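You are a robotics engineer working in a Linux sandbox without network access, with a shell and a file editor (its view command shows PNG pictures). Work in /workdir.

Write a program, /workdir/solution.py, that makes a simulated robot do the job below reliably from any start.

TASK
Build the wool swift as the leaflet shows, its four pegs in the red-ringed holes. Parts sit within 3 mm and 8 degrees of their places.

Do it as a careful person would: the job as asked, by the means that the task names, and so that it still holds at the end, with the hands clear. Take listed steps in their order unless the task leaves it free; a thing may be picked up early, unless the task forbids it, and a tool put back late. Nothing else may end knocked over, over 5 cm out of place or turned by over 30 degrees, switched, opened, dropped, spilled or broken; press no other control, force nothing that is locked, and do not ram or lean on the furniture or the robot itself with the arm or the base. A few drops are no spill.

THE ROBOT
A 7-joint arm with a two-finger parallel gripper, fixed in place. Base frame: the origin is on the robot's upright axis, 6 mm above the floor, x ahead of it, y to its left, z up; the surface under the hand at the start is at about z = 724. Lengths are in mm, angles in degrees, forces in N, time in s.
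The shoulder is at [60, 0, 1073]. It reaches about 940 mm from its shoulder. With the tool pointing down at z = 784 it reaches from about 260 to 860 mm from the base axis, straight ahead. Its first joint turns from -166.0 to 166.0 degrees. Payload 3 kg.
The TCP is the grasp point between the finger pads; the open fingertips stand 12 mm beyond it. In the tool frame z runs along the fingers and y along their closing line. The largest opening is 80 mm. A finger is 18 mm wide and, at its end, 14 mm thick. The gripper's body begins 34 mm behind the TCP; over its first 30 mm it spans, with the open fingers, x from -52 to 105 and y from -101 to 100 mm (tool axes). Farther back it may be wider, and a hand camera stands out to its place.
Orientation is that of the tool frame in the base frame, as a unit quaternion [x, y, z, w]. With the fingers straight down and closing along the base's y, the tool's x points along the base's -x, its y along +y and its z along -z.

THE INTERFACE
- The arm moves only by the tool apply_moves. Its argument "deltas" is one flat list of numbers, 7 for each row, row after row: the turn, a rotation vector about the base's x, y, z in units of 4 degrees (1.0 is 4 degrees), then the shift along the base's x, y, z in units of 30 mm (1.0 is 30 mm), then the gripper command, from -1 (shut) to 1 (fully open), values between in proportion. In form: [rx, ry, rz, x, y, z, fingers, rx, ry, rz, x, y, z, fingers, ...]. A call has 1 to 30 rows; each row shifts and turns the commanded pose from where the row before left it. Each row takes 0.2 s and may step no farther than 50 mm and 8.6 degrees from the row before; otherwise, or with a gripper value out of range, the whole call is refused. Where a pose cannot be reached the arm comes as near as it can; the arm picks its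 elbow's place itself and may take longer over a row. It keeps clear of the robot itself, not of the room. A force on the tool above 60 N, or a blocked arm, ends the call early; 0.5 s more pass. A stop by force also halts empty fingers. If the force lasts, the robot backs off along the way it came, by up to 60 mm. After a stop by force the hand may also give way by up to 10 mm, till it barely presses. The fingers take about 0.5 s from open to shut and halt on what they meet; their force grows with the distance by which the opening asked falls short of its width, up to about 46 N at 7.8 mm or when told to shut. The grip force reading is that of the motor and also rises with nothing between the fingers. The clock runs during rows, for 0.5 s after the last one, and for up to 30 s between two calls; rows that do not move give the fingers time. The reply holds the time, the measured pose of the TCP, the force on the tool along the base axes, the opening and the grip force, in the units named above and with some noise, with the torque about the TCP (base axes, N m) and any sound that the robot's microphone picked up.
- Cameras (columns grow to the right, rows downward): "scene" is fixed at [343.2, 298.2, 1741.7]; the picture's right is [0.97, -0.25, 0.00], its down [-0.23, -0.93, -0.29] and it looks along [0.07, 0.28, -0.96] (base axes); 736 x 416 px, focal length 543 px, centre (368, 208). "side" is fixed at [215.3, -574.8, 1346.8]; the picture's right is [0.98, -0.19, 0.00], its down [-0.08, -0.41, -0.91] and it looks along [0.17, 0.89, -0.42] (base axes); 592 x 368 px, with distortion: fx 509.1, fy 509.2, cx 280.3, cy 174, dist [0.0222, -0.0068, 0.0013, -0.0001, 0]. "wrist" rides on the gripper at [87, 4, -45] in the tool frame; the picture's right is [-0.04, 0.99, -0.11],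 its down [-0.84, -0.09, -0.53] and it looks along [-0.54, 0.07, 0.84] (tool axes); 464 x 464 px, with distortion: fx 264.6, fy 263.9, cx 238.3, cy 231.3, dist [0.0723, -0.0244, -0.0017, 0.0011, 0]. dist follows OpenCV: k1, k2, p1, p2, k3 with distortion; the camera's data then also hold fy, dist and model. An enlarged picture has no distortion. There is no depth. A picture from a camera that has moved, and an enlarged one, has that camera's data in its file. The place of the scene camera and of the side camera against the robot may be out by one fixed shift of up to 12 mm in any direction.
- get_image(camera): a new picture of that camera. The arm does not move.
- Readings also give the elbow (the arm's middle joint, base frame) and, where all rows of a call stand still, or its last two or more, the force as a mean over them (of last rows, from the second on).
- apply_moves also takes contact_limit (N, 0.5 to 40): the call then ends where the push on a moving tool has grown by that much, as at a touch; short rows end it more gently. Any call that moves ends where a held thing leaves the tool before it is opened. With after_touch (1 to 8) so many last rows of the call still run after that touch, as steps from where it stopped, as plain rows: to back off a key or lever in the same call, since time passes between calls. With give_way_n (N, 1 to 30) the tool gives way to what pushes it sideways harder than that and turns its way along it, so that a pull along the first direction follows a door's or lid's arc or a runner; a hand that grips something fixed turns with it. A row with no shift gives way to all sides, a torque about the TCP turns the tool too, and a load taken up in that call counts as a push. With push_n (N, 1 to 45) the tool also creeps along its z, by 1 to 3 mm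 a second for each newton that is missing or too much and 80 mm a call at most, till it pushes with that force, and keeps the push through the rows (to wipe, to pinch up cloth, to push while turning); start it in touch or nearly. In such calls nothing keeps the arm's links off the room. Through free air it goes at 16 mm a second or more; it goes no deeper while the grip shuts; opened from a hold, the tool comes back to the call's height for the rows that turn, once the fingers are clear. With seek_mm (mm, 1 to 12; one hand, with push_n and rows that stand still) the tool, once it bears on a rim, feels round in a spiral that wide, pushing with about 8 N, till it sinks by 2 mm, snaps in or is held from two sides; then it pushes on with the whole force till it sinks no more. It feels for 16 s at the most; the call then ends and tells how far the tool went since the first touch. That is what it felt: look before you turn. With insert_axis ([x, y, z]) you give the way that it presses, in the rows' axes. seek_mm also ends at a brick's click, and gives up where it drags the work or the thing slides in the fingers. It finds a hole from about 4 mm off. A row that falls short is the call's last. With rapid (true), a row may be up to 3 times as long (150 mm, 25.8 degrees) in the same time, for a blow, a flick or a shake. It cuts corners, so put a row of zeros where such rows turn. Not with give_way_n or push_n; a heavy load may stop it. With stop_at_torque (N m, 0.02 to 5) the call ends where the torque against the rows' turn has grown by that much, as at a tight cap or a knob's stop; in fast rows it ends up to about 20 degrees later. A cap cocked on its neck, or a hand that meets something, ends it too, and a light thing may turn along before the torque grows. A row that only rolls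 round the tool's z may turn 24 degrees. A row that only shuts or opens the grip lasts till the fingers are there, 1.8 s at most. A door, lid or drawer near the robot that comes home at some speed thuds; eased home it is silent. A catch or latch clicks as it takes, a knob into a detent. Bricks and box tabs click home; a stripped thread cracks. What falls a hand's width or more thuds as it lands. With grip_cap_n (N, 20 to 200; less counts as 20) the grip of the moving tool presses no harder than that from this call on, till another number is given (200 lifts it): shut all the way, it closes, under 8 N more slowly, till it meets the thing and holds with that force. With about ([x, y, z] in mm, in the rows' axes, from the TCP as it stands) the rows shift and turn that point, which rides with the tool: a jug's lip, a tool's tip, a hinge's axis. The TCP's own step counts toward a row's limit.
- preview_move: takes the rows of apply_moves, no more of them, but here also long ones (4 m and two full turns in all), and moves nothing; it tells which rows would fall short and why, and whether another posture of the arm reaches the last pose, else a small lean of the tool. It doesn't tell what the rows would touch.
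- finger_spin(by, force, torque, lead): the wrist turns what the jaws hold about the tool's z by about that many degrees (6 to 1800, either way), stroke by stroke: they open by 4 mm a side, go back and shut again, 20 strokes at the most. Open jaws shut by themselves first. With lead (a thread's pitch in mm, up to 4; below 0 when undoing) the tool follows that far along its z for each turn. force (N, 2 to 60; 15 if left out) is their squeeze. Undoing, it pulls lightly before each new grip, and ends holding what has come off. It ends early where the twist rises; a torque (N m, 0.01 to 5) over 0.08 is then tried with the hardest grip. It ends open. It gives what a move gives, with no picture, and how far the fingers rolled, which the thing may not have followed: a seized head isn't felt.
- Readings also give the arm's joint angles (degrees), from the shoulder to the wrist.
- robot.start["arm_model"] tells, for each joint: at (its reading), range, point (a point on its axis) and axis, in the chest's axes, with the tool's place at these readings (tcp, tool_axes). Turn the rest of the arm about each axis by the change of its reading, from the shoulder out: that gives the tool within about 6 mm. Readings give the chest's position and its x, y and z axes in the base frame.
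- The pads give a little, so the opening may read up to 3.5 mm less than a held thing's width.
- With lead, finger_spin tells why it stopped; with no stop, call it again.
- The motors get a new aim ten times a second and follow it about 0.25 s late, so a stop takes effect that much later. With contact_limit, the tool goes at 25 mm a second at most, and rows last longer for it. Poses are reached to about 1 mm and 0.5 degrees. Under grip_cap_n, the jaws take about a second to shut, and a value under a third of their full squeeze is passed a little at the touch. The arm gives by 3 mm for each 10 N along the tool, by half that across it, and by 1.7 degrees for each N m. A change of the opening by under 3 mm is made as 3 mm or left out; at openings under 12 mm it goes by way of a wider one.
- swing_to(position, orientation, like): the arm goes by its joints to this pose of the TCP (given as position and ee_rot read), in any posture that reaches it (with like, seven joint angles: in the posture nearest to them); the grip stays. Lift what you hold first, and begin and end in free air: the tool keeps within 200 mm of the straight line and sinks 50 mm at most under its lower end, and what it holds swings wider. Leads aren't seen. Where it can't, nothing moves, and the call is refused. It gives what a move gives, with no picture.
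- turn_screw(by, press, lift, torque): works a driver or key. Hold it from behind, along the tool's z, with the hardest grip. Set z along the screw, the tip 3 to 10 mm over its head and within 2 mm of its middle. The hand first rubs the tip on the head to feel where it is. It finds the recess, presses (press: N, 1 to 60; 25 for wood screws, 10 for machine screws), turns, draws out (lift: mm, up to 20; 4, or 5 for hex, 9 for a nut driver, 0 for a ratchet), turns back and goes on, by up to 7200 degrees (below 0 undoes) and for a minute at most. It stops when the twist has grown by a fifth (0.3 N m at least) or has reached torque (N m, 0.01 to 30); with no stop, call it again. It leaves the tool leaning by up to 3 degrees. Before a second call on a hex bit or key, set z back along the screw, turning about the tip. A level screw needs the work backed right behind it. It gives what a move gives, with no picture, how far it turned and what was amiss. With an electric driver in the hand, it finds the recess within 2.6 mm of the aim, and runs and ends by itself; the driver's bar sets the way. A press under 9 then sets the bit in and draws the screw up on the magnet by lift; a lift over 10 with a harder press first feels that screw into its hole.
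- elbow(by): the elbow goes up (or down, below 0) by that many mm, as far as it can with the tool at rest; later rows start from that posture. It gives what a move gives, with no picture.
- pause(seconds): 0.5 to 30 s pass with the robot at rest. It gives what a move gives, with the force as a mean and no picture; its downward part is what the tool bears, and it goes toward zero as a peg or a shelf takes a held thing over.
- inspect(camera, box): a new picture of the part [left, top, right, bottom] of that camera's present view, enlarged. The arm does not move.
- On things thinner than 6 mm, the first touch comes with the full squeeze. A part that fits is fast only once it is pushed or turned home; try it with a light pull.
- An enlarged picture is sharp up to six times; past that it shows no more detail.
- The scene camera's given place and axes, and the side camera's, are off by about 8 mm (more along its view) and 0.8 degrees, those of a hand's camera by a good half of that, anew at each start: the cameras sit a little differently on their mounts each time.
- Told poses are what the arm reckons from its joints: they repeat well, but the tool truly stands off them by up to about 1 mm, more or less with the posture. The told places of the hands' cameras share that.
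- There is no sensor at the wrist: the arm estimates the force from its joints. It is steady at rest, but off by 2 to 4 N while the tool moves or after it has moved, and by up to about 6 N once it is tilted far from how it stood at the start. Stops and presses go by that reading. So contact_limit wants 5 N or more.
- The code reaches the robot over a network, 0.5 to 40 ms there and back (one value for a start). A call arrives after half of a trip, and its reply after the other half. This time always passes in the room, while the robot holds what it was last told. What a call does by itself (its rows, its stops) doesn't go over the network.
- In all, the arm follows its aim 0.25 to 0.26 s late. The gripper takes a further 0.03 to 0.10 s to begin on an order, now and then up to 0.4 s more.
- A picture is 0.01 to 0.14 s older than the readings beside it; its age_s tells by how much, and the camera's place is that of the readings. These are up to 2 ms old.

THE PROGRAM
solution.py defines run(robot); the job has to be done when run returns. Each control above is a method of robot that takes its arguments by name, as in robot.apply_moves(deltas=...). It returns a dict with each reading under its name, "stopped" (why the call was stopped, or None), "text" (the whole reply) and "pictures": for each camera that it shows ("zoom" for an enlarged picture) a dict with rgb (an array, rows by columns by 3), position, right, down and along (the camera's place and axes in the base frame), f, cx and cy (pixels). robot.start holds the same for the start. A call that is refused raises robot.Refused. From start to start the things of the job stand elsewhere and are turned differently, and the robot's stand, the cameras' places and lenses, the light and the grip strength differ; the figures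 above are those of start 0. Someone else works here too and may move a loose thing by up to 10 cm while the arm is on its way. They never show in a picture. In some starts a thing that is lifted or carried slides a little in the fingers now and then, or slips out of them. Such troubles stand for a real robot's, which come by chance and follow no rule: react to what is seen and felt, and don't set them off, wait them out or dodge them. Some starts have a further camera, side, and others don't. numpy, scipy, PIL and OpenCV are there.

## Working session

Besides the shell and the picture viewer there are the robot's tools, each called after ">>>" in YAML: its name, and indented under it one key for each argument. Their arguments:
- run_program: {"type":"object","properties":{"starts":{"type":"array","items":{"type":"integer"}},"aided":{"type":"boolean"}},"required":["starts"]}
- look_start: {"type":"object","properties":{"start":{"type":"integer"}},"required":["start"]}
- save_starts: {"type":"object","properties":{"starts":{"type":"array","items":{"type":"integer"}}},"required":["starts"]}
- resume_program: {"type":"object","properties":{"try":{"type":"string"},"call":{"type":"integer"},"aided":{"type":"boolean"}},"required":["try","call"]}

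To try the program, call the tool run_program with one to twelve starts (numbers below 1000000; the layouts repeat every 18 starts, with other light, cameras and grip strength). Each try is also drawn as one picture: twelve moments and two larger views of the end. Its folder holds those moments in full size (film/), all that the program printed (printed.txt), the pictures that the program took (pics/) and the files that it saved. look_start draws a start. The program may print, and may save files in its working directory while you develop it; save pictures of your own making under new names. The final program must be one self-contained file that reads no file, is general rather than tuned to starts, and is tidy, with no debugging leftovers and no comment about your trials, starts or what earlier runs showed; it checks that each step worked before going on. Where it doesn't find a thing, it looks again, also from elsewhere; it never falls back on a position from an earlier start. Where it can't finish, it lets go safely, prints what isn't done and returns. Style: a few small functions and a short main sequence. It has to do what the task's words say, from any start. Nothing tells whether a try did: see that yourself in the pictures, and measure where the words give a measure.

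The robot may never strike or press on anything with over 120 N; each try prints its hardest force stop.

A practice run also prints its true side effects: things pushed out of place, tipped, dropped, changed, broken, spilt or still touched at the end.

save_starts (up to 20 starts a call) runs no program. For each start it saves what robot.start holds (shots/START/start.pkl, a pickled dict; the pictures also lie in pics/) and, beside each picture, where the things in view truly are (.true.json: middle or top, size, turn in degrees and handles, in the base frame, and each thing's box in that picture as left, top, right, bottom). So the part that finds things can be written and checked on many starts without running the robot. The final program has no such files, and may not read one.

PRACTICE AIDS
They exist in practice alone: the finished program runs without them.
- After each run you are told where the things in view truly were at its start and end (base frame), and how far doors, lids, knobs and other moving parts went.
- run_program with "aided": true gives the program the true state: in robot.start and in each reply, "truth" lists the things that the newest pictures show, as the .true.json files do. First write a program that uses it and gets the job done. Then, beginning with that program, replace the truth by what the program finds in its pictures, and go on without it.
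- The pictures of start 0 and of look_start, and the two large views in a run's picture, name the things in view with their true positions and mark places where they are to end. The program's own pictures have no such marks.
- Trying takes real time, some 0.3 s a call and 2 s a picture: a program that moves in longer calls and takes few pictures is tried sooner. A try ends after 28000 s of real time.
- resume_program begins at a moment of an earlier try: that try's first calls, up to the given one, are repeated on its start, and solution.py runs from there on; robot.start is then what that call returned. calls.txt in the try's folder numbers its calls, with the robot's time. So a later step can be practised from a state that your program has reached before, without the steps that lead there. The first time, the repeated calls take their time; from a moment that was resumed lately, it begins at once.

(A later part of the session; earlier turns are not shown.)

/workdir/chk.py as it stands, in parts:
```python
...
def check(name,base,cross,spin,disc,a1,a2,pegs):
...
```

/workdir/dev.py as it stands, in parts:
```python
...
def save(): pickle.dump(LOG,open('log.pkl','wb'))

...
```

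View /workdir/runs/062_start612/film.png

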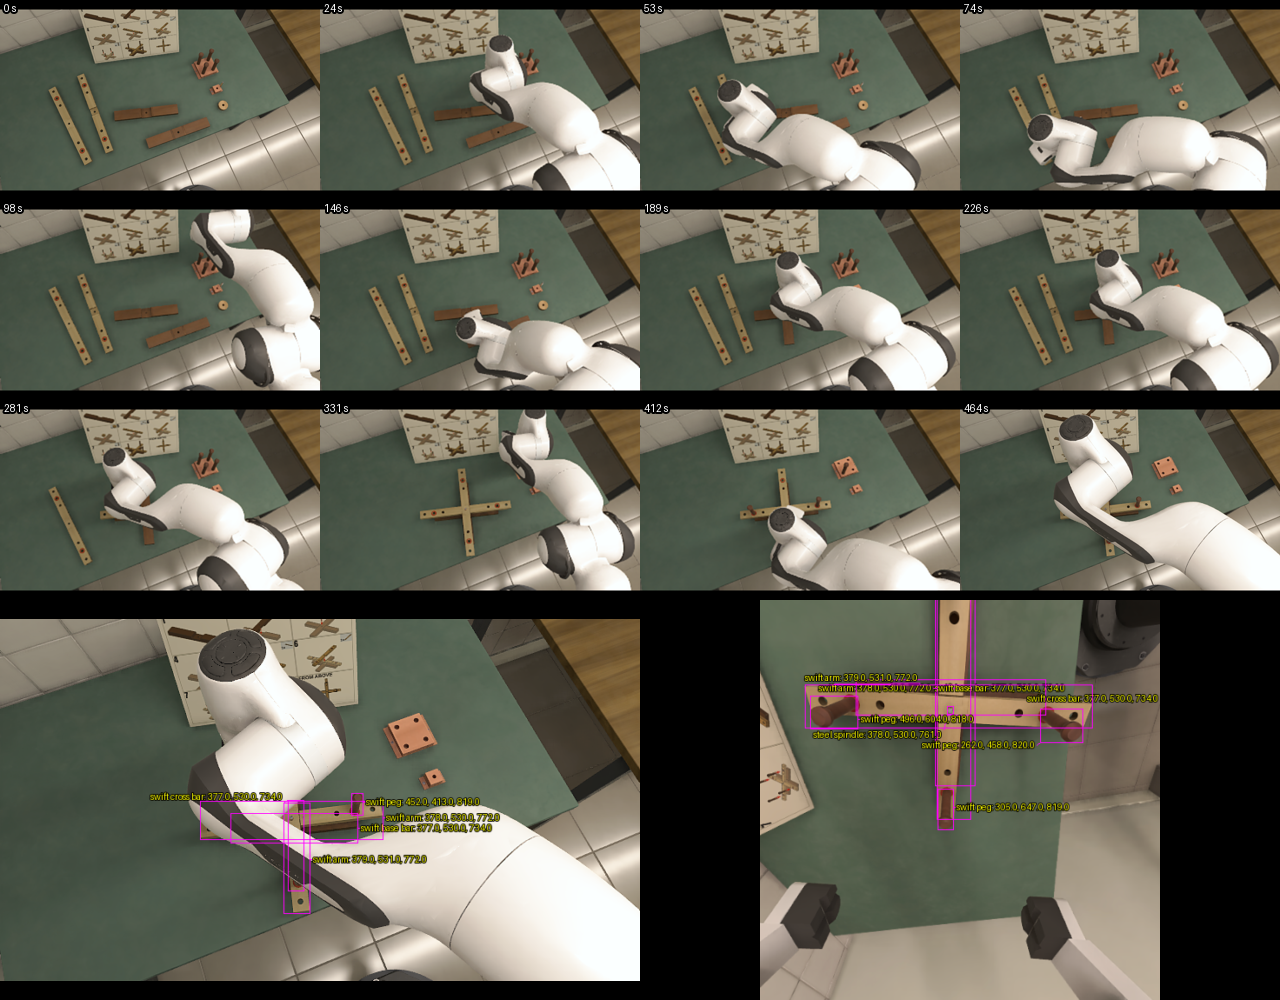

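>>> run_program:
  starts: [614,615,616,617,618,619,620,621,622,623,624,625]

```text
start 614: the program ran to its end; ended at 516 s after 369 calls; force stops 0; side effects: none; picture: runs/063_start614/film.png
truly, at the start (base frame, mm): 
truly, at the end (base frame, mm): swift base bar middle [399.0, 560.0, 737.0], turned 170.0 degrees; swift cross bar middle [399.0, 561.0, 737.0], turned 80.0 degrees; steel spindle middle [398.0, 561.0, 762.0], turned -13.0 degrees; swift spacer disc middle [398.0, 561.0, 756.0], turned -99.0 degrees; swift arm middle [398.0, 561.0, 774.0], turned 170.0 degrees; swift arm middle [398.0, 560.0, 774.0], turned -100.0 degrees; swift peg middle [421.0, 690.0, 818.0], turned -13.0 degrees; swift peg middle [375.0, 431.0, 818.0], turned -87.0 degrees; swift peg middle [267.0, 584.0, 818.0], turned 6.0 degrees; swift peg middle [527.0, 537.0, 818.0], turned -25.0 degrees; wool swift leaflet middle [665.0, 656.0, 855.0], turned -54.0 degrees
The wool swift is built.

start 615: the program ran to its end; ended at 487 s after 339 calls; force stops 0; side effects: none; picture: runs/063_start615/film.png
truly, at the start (base frame, mm): 
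truly, at the end (base frame, mm): swift base bar middle [436.0, 384.0, 734.0], turned -19.0 degrees; swift cross bar middle [436.0, 384.0, 734.0], turned 71.0 degrees; steel spindle middle [437.0, 384.0, 761.0], turned -7.0 degrees; swift spacer disc middle [437.0, 384.0, 754.0], turned 176.0 degrees; swift arm middle [436.0, 384.0, 773.0], turned -19.0 degrees; swift arm middle [437.0, 384.0, 773.0], turned 71.0 degrees; swift peg middle [391.0, 252.0, 820.0], turned 45.0 degrees; swift peg middle [483.0, 515.0, 820.0], turned -8.0 degrees; swift peg middle [305.0, 430.0, 820.0], turned -66.0 degrees; swift peg middle [568.0, 338.0, 820.0], turned -27.0 degrees; wool swift leaflet middle [632.0, 634.0, 855.0], turned -39.0 degrees
The wool swift is built.

start 616: the program ran to its end; ended at 574 s after 396 calls; force stops 0; side effects: none; picture: runs/063_start616/film.png
truly, at the start (base frame, mm): swift base bar middle [306.0, 540.0, 733.0], turned 109.0 degrees; swift cross bar middle [491.0, 625.0, 733.0], turned -67.0 degrees; steel spindle middle [592.0, 242.0, 760.0], turned -46.0 degrees; swift spacer disc middle [569.0, 380.0, 733.0], turned -140.0 degrees; swift arm middle [260.0, 757.0, 732.0], turned 53.0 degrees; swift arm middle [105.0, 786.0, 732.0], turned 42.0 degrees; swift peg middle [635.0, 352.0, 781.0], turned -27.0 degrees; swift peg middle [678.0, 290.0, 781.0], turned -46.0 degrees; swift peg middle [665.0, 380.0, 781.0], turned -54.0 degrees; swift peg middle [717.0, 328.0, 781.0], turned -46.0 degrees
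truly, at the end (base frame, mm): swift base bar middle [381.0, 580.0, 733.0], turned 110.0 degrees; swift cross bar middle [380.0, 581.0, 733.0], turned 20.0 degrees; steel spindle middle [381.0, 581.0, 759.0], turned -12.0 degrees; swift spacer disc middle [381.0, 581.0, 752.0], turned -40.0 degrees; swift arm middle [381.0, 581.0, 771.0], turned -70.0 degrees; swift arm middle [381.0, 581.0, 771.0], turned -160.0 degrees; swift peg middle [251.0, 534.0, 818.0], turned 16.0 degrees; swift peg middle [334.0, 711.0, 818.0], turned 4.0 degrees; swift peg middle [512.0, 628.0, 818.0], turned -19.0 degrees; swift peg middle [429.0, 451.0, 818.0], turned -116.0 degrees
Setback: the lower arm slipped out of the fingers
The wool swift is built.

start 617: the program ran to its end; ended at 586 s after 398 calls; force stops 0; side effects: none; picture: runs/063_start617/film.png
truly, at the start (base frame, mm): swift base bar middle [799.0, -63.0, 746.0], turned 46.0 degrees; swift cross bar middle [717.0, 365.0, 746.0], turned 171.0 degrees; steel spindle middle [568.0, -340.0, 773.0], turned -95.0 degrees; swift spacer disc middle [729.0, -471.0, 746.0], turned -41.0 degrees; swift arm middle [708.0, 264.0, 745.0], turned 7.0 degrees; swift arm middle [481.0, -272.0, 745.0], turned 82.0 degrees; swift peg middle [666.0, -323.0, 793.0], turned -95.0 degrees; swift peg middle [662.0, -373.0, 793.0], turned -95.0 degrees; swift peg middle [719.0, -327.0, 793.0], turned -95.0 degrees; swift peg middle [715.0, -377.0, 793.0], turned -95.0 degrees
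truly, at the end (base frame, mm): swift base bar middle [720.0, -81.0, 746.0], turned -50.0 degrees; swift cross bar middle [720.0, -81.0, 746.0], turned 40.0 degrees; steel spindle middle [720.0, -81.0, 772.0], turned -86.0 degrees; swift spacer disc middle [720.0, -81.0, 765.0], turned -156.0 degrees; swift arm middle [720.0, -82.0, 783.0], turned -50.0 degrees; swift arm middle [720.0, -82.0, 783.0], turned -140.0 degrees; swift peg middle [823.0, 5.0, 829.0], turned -55.0 degrees; swift peg middle [616.0, -170.0, 829.0], turned -160.0 degrees; swift peg middle [807.0, -186.0, 829.0], turned -85.0 degrees; swift peg middle [633.0, 22.0, 829.0], turned -114.0 degrees; wool swift leaflet middle [1026.0, -76.0, 861.0], turned -90.0 degrees
Setback: the spacer disc slipped out of the fingers
The wool swift is built.

start 618: the program ran to its end; ended at 529 s after 375 calls; force stops 0; side effects: none; picture: runs/063_start618/film.png
truly, at the start (base frame, mm): 
truly, at the end (base frame, mm): swift base bar middle [379.0, 515.0, 747.0], turned -132.0 degrees; swift cross bar middle [380.0, 515.0, 747.0], turned -42.0 degrees; steel spindle middle [379.0, 515.0, 773.0], turned -22.0 degrees; swift spacer disc middle [379.0, 516.0, 766.0], turned 68.0 degrees; swift arm middle [380.0, 516.0, 785.0], turned 48.0 degrees; swift arm middle [380.0, 515.0, 785.0], turned -42.0 degrees; swift peg middle [484.0, 423.0, 832.0], turned -33.0 degrees; swift peg middle [277.0, 607.0, 832.0], turned -78.0 degrees; swift peg middle [287.0, 413.0, 832.0], turned -18.0 degrees; swift peg middle [472.0, 619.0, 832.0], turned -63.0 degrees; wool swift leaflet middle [689.0, 654.0, 859.0], turned -64.0 degrees
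The wool swift is built.

start 619: the program ran to its end; ended at 589 s after 398 calls; force stops 0; side effects: none; picture: runs/063_start619/film.png
truly, at the start (base frame, mm): swift base bar middle [369.0, 482.0, 742.0], turned -145.0 degrees; swift cross bar middle [526.0, 295.0, 742.0], turned 59.0 degrees; steel spindle middle [582.0, 177.0, 768.0], turned -51.0 degrees; swift spacer disc middle [595.0, 36.0, 742.0], turned -72.0 degrees; swift arm middle [304.0, 694.0, 741.0], turned 33.0 degrees; swift arm middle [181.0, 757.0, 741.0], turned 44.0 degrees; swift peg middle [642.0, 257.0, 787.0], turned -51.0 degrees; swift peg middle [673.0, 219.0, 787.0], turned -51.0 degrees; swift peg middle [682.0, 289.0, 787.0], turned -51.0 degrees; swift peg middle [713.0, 252.0, 787.0], turned -51.0 degrees
truly, at the end (base frame, mm): swift base bar middle [369.0, 482.0, 742.0], turned -146.0 degrees; swift cross bar middle [369.0, 482.0, 742.0], turned 124.0 degrees; steel spindle middle [369.0, 482.0, 767.0], turned -19.0 degrees; swift spacer disc middle [369.0, 482.0, 760.0], turned 43.0 degrees; swift arm middle [369.0, 483.0, 778.0], turned 34.0 degrees; swift arm middle [369.0, 482.0, 778.0], turned -56.0 degrees; swift peg middle [443.0, 375.0, 822.0], turned -32.0 degrees; swift peg middle [296.0, 590.0, 822.0], turned -75.0 degrees; swift peg middle [262.0, 409.0, 822.0], turned -17.0 degrees; swift peg middle [478.0, 557.0, 822.0], turned -65.0 degrees; wool swift leaflet middle [643.0, 596.0, 871.0], turned -53.0 degrees
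Setback: the fingers missed the spacer disc
Setback: the lower arm slipped out of the fingers
The wool swift is built.

start 620: the program ran to its end; ended at 525 s after 354 calls; force stops 0; side effects: none; picture: runs/063_start620/film.png
truly, at the start (base frame, mm): 
truly, at the end (base frame, mm): swift base bar middle [240.0, 621.0, 744.0], turned -70.0 degrees; swift cross bar middle [240.0, 620.0, 744.0], turned -160.0 degrees; steel spindle middle [240.0, 620.0, 770.0], turned -6.0 degrees; swift spacer disc middle [240.0, 621.0, 763.0], turned 73.0 degrees; swift arm middle [240.0, 620.0, 782.0], turned 110.0 degrees; swift arm middle [240.0, 620.0, 782.0], turned -160.0 degrees; swift peg middle [287.0, 490.0, 829.0], turned 12.0 degrees; swift peg middle [193.0, 750.0, 829.0], turned 1.0 degrees; swift peg middle [370.0, 666.0, 829.0], turned -21.0 degrees; swift peg middle [109.0, 574.0, 829.0], turned -67.0 degrees
The wool swift is built.

start 621: the program ran to its end; ended at 531 s after 360 calls; force stops 0; side effects: none; picture: runs/063_start621/film.png
truly, at the start (base frame, mm): 
truly, at the end (base frame, mm): swift base bar middle [639.0, -20.0, 744.0], turned -50.0 degrees; swift cross bar middle [640.0, -20.0, 744.0], turned -140.0 degrees; steel spindle middle [640.0, -21.0, 771.0], turned -55.0 degrees; swift spacer disc middle [639.0, -21.0, 764.0], turned 25.0 degrees; swift arm middle [640.0, -21.0, 783.0], turned -50.0 degrees; swift arm middle [640.0, -21.0, 783.0], turned -140.0 degrees; swift peg middle [745.0, 67.0, 829.0], turned -56.0 degrees; swift peg middle [535.0, -110.0, 829.0], turned -161.0 degrees; swift peg middle [728.0, -126.0, 829.0], turned -90.0 degrees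; swift peg middle [551.0, 84.0, 829.0], turned -118.0 degrees; wool swift leaflet middle [928.0, 9.0, 877.0], turned -92.0 degrees
The wool swift is built.

start 622: the program ran to its end; ended at 516 s after 343 calls; force stops 0; side effects: none; picture: runs/063_start622/film.png
truly, at the start (base frame, mm): 
truly, at the end (base frame, mm): swift base bar middle [280.0, 599.0, 744.0], turned -80.0 degrees; swift cross bar middle [280.0, 599.0, 744.0], turned 10.0 degrees; steel spindle middle [280.0, 599.0, 772.0], turned 4.0 degrees; swift spacer disc middle [281.0, 599.0, 765.0], turned -164.0 degrees; swift arm middle [280.0, 598.0, 784.0], turned -80.0 degrees; swift arm middle [280.0, 599.0, 784.0], turned -170.0 degrees; swift peg middle [256.0, 739.0, 832.0], turned 66.0 degrees; swift peg middle [305.0, 458.0, 832.0], turned -15.0 degrees; swift peg middle [420.0, 624.0, 832.0], turned -14.0 degrees; swift peg middle [140.0, 574.0, 832.0], turned -75.0 degrees; wool swift leaflet middle [523.0, 790.0, 867.0], turned -42.0 degrees
The wool swift is built.

start 623: the program ran to its end; ended at 541 s after 370 calls; force stops 0; side effects: none; picture: runs/063_start623/film.png
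truly, at the start (base frame, mm): 
truly, at the end (base frame, mm): swift base bar middle [322.0, 579.0, 737.0], turned -140.0 degrees; swift cross bar middle [322.0, 578.0, 737.0], turned 130.0 degrees; steel spindle middle [322.0, 578.0, 764.0], turned 6.0 degrees; swift spacer disc middle [322.0, 578.0, 757.0], turned -34.0 degrees; swift arm middle [322.0, 578.0, 777.0], turned 40.0 degrees; swift arm middle [322.0, 577.0, 777.0], turned -50.0 degrees; swift peg middle [415.0, 467.0, 825.0], turned -16.0 degrees; swift peg middle [229.0, 687.0, 825.0], turned -75.0 degrees; swift peg middle [432.0, 670.0, 826.0], turned 52.0 degrees; swift peg middle [212.0, 485.0, 826.0], turned -13.0 degrees
The wool swift is built.

start 624: the program ran to its end; ended at 481 s after 338 calls; force stops 0; side effects: none; picture: runs/063_start624/film.png
truly, at the start (base frame, mm): 
truly, at the end (base frame, mm): swift base bar middle [380.0, 498.0, 742.0], turned 27.0 degrees; swift cross bar middle [380.0, 498.0, 742.0], turned 117.0 degrees; steel spindle middle [381.0, 498.0, 767.0], turned -17.0 degrees; swift spacer disc middle [381.0, 498.0, 760.0], turned 43.0 degrees; swift arm middle [381.0, 498.0, 778.0], turned 28.0 degrees; swift arm middle [381.0, 498.0, 778.0], turned -62.0 degrees; swift peg middle [266.0, 436.0, 822.0], turned 39.0 degrees; swift peg middle [319.0, 613.0, 822.0], turned 29.0 degrees; swift peg middle [495.0, 560.0, 823.0], turned -37.0 degrees; swift peg middle [442.0, 383.0, 822.0], turned -33.0 degrees; wool swift leaflet middle [635.0, 754.0, 857.0], turned -50.0 degrees
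The wool swift is built.

start 625: the program ran to its end; ended at 519 s after 350 calls; force stops 0; side effects: none; picture: runs/063_start625/film.png
truly, at the start (base frame, mm): 
truly, at the end (base frame, mm): swift base bar middle [399.0, 560.0, 741.0], turned 179.0 degrees; swift cross bar middle [399.0, 560.0, 741.0], turned -91.0 degrees; steel spindle middle [399.0, 560.0, 770.0], turned -21.0 degrees; swift spacer disc middle [399.0, 560.0, 762.0], turned 71.0 degrees; swift arm middle [399.0, 559.0, 783.0], turned -1.0 degrees; swift arm middle [399.0, 560.0, 783.0], turned -91.0 degrees; swift peg middle [396.0, 412.0, 833.0], turned -20.0 degrees; swift peg middle [402.0, 708.0, 833.0], turned -80.0 degrees; swift peg middle [251.0, 562.0, 833.0], turned -5.0 degrees; swift peg middle [547.0, 557.0, 833.0], turned -65.0 degrees
The wool swift is built.
```

```bash
cd /workdir && python3 - <<'E'
from chk import check
check(614,(399,560,170),(399,561,80),(398,561),(398,561),(398,561,170),(398,560,-100),[(421,690,818),(375,431,818),(267,584,818),(527,537,818)])
check(615,(436,384,-19),(436,384,71),(437,384),(437,384),(436,384,-19),(437,384,71),[(391,252,820),(483,515,820),(305,430,820),(568,338,820)])
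check(616,(381,580,110),(380,581,20),(381,581),(381,581),(381,581,-70),(381,581,-160),[(251,534,818),(334,711,818),(512,628,818),(429,451,818)])
check(617,(720,-81,-50),(720,-81,40),(720,-81),(720,-81),(720,-82,-50),(720,-82,-140),[(823,5,829),(616,-170,829),(807,-186,829),(633,22,829)])
check(618,(379,515,-132),(380,515,-42),(379,515),(379,516),(380,516,48),(380,515,-42),[(484,423,832),(277,607,832),(287,413,832),(472,619,832)])
check(619,(369,482,-146),(369,482,124),(369,482),(369,482),(369,483,34),(369,482,-56),[(443,375,822),(296,590,822),(262,409,822),(478,557,822)])
check(620,(240,621,-70),(240,620,-160),(240,620),(240,621),(240,620,110),(240,620,-160),[(287,490,829),(193,750,829),(370,666,829),(109,574,829)])
check(621,(639,-20,-50),(640,-20,-140),(640,-21),(639,-21),(640,-21,-50),(640,-21,-140),[(745,67,829),(535,-110,829),(728,-126,829),(551,84,829)])
check(622,(280,599,-80),(280,599,10),(280,599),(281,599),(280,598,-80),(280,599,-170),[(256,739,832),(305,458,832),(420,624,832),(140,574,832)])
check(623,(322,579,-140),(322,578,130),(322,578),(322,578),(322,578,40),(322,577,-50),[(415,467,825),(229,687,825),(432,670,826),(212,485,826)])
check(624,(380,498,27),(380,498,117),(381,498),(381,498),(381,498,28),(381,498,-62),[(266,436,822),(319,613,822),(495,560,823),(442,383,822)])
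check(625,(399,560,179),(399,560,-91),(399,560),(399,560),(399,559,-1),(399,560,-91),[(396,412,833),(402,708,833),(251,562,833),(547,557,833)])
from PIL import Image,ImageDraw
import glob
S=Image.new('RGB',(4*490,3*277))
for i,s in enumerate(range(614,626)):
    im=Image.open(sorted(glob.glob(f'runs/063_start{s}/film/*'))[-2]).convert('RGB').resize((490,277)); ImageDraw.Draw(im).text((4,4),str(s),fill='white'); S.paste(im,(i%4*490,i//4*277))
S.save('/tmp/late.png')
S=Image.new('RGB',(4*400,3*400))
for i,s in enumerate(range(614,626)):
    im=Image.open(f'runs/063_start{s}/film.png').convert('RGB').crop((760,600,1160,1000)); ImageDraw.Draw(im).text((4,4),str(s),fill='white'); S.paste(im,(i%4*400,i//4*400))
S.save('/tmp/ends.png')
E
grep -c 'slipped out' runs/06[23]*/printed.txt | grep -v ':0'; cat runs/06[23]*/printed.txt | cut -c1-45 | sed -E 's/\[.*//' | sort | uniq -c; cmp solution.py sol.py && cmp solution.py runs/063_start625/solution.py && echo same
```

```text
614 stack off base 1.4 peg r 131.8 peg off arm 1.3 peg off base 2.4 dz 0.0 square 0 0 0.2
615 stack off base 1.0 peg r 139.3 peg off arm 0.7 peg off base 1.1 dz 0.0 square 0 0 0.3
616 stack off base 1.4 peg r 138.6 peg off arm 0.8 peg off base 1.5 dz 0.0 square 0 0 0.1
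617 stack off base 1.0 peg r 135.6 peg off arm 0.8 peg off base 1.8 dz 0.0 square 0 0 0.1
618 stack off base 1.4 peg r 138.5 peg off arm 1.1 peg off base 1.8 dz 0.0 square 0 0 0.2
619 stack off base 1.0 peg r 130.6 peg off arm 1.5 peg off base 1.8 dz 0.0 square 0 0 0.4
620 stack off base 1.0 peg r 138.3 peg off arm 0.9 peg off base 1.5 dz 0.0 square 0 0 0.4
621 stack off base 1.4 peg r 137.3 peg off arm 0.5 peg off base 1.8 dz 0.0 square 0 0 0.1
622 stack off base 1.0 peg r 142.4 peg off arm 0.8 peg off base 0.8 dz 0.0 square 0 0 0.0
623 stack off base 2.0 peg r 143.9 peg off arm 0.6 peg off base 2.0 dz 1.0 square 0 0 0.1
624 stack off base 1.0 peg r 130.3 peg off arm 0.8 peg off base 0.8 dz 1.0 square 0 0 0.3
625 stack off base 1.0 peg r 148.0 peg off arm 0.6 peg off base 0.8 dz 0.0 square 0 0 0.1
runs/062_start603/printed.txt:3
runs/062_start605/printed.txt:2
runs/062_start606/printed.txt:2
runs/062_start613/printed.txt:1
runs/063_start616/printed.txt:1
runs/063_start617/printed.txt:1
runs/063_start619/printed.txt:1
      1 Setback: not found: base bar
      2 Setback: the arm did not get to 
      1 Setback: the base bar does not lie in the fin
      2 Setback: the base bar slipped out of the fing
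      1 Setback: the fingers missed the spacer disc
      2 Setback: the lower arm slipped out of the fin
      1 Setback: the peg slipped out of the fingers
      3 Setback: the spacer disc is not where it was
      5 Setback: the spacer disc slipped out of the f
      1 Setback: the upper arm slipped out of the fin
     24 The wool swift is built.
same
```

View /tmp/ends.png

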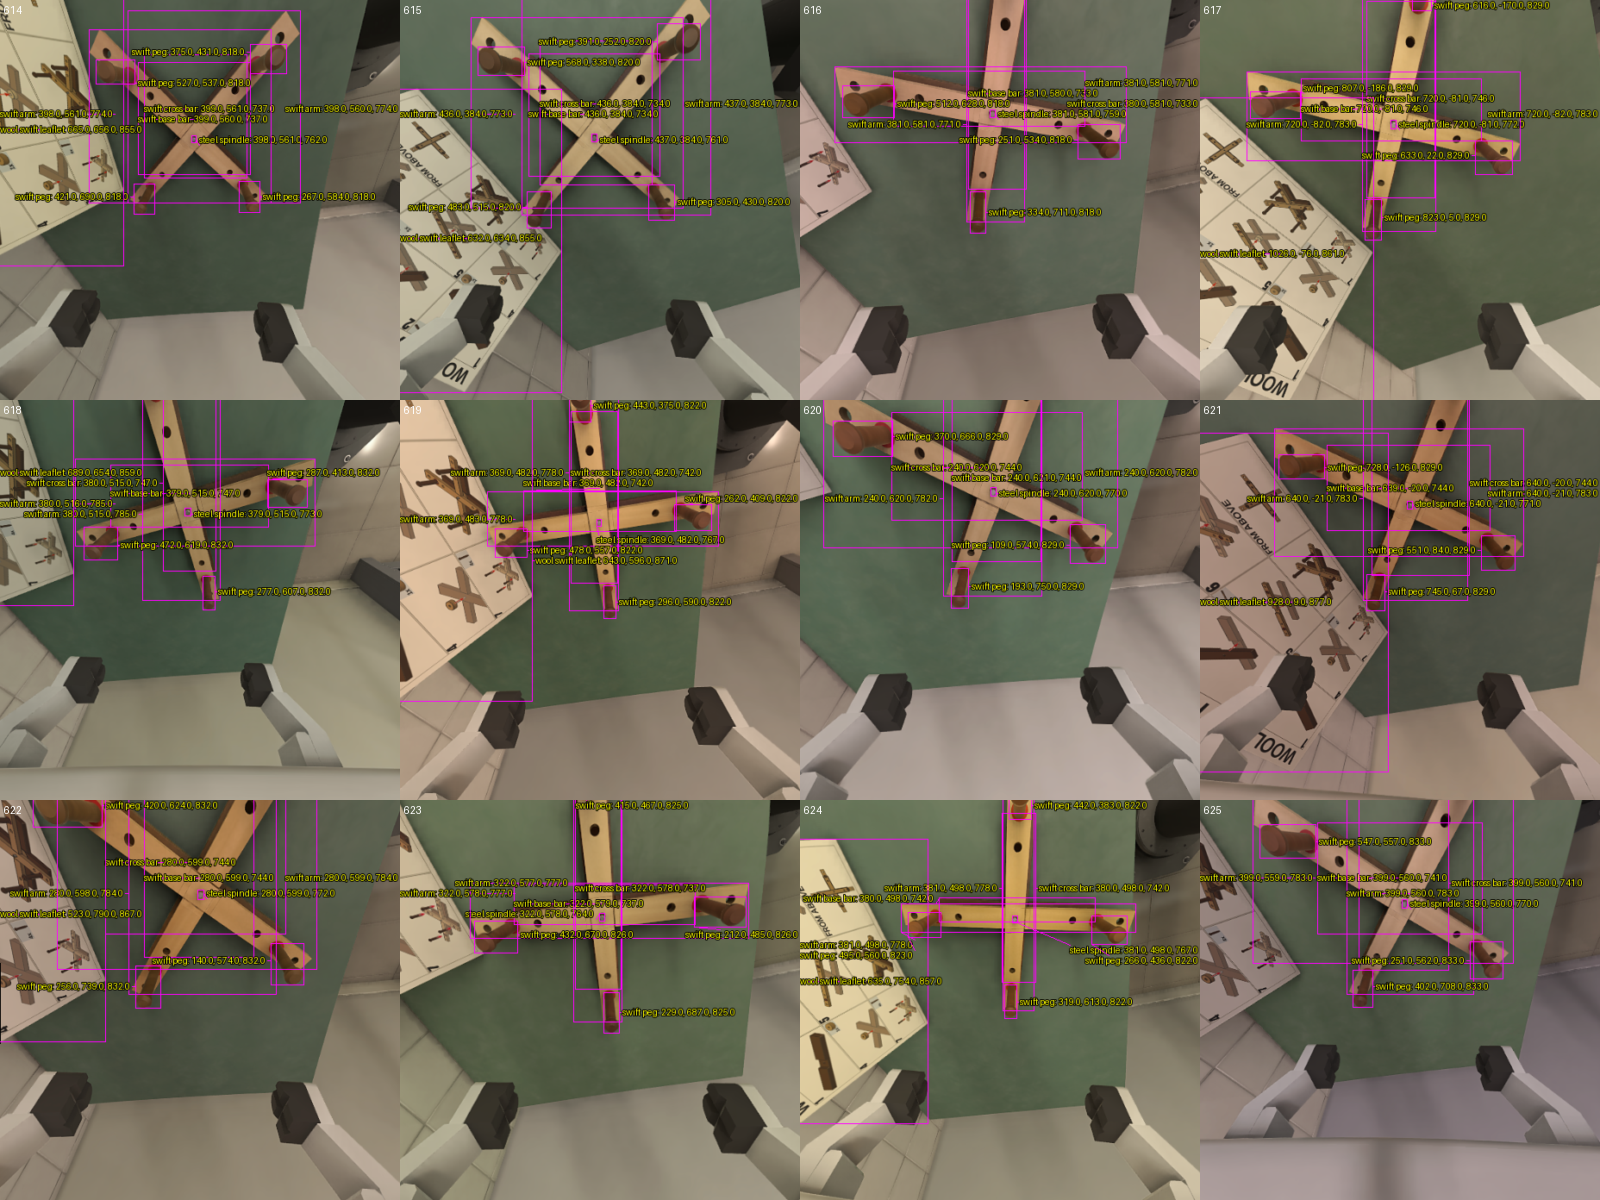

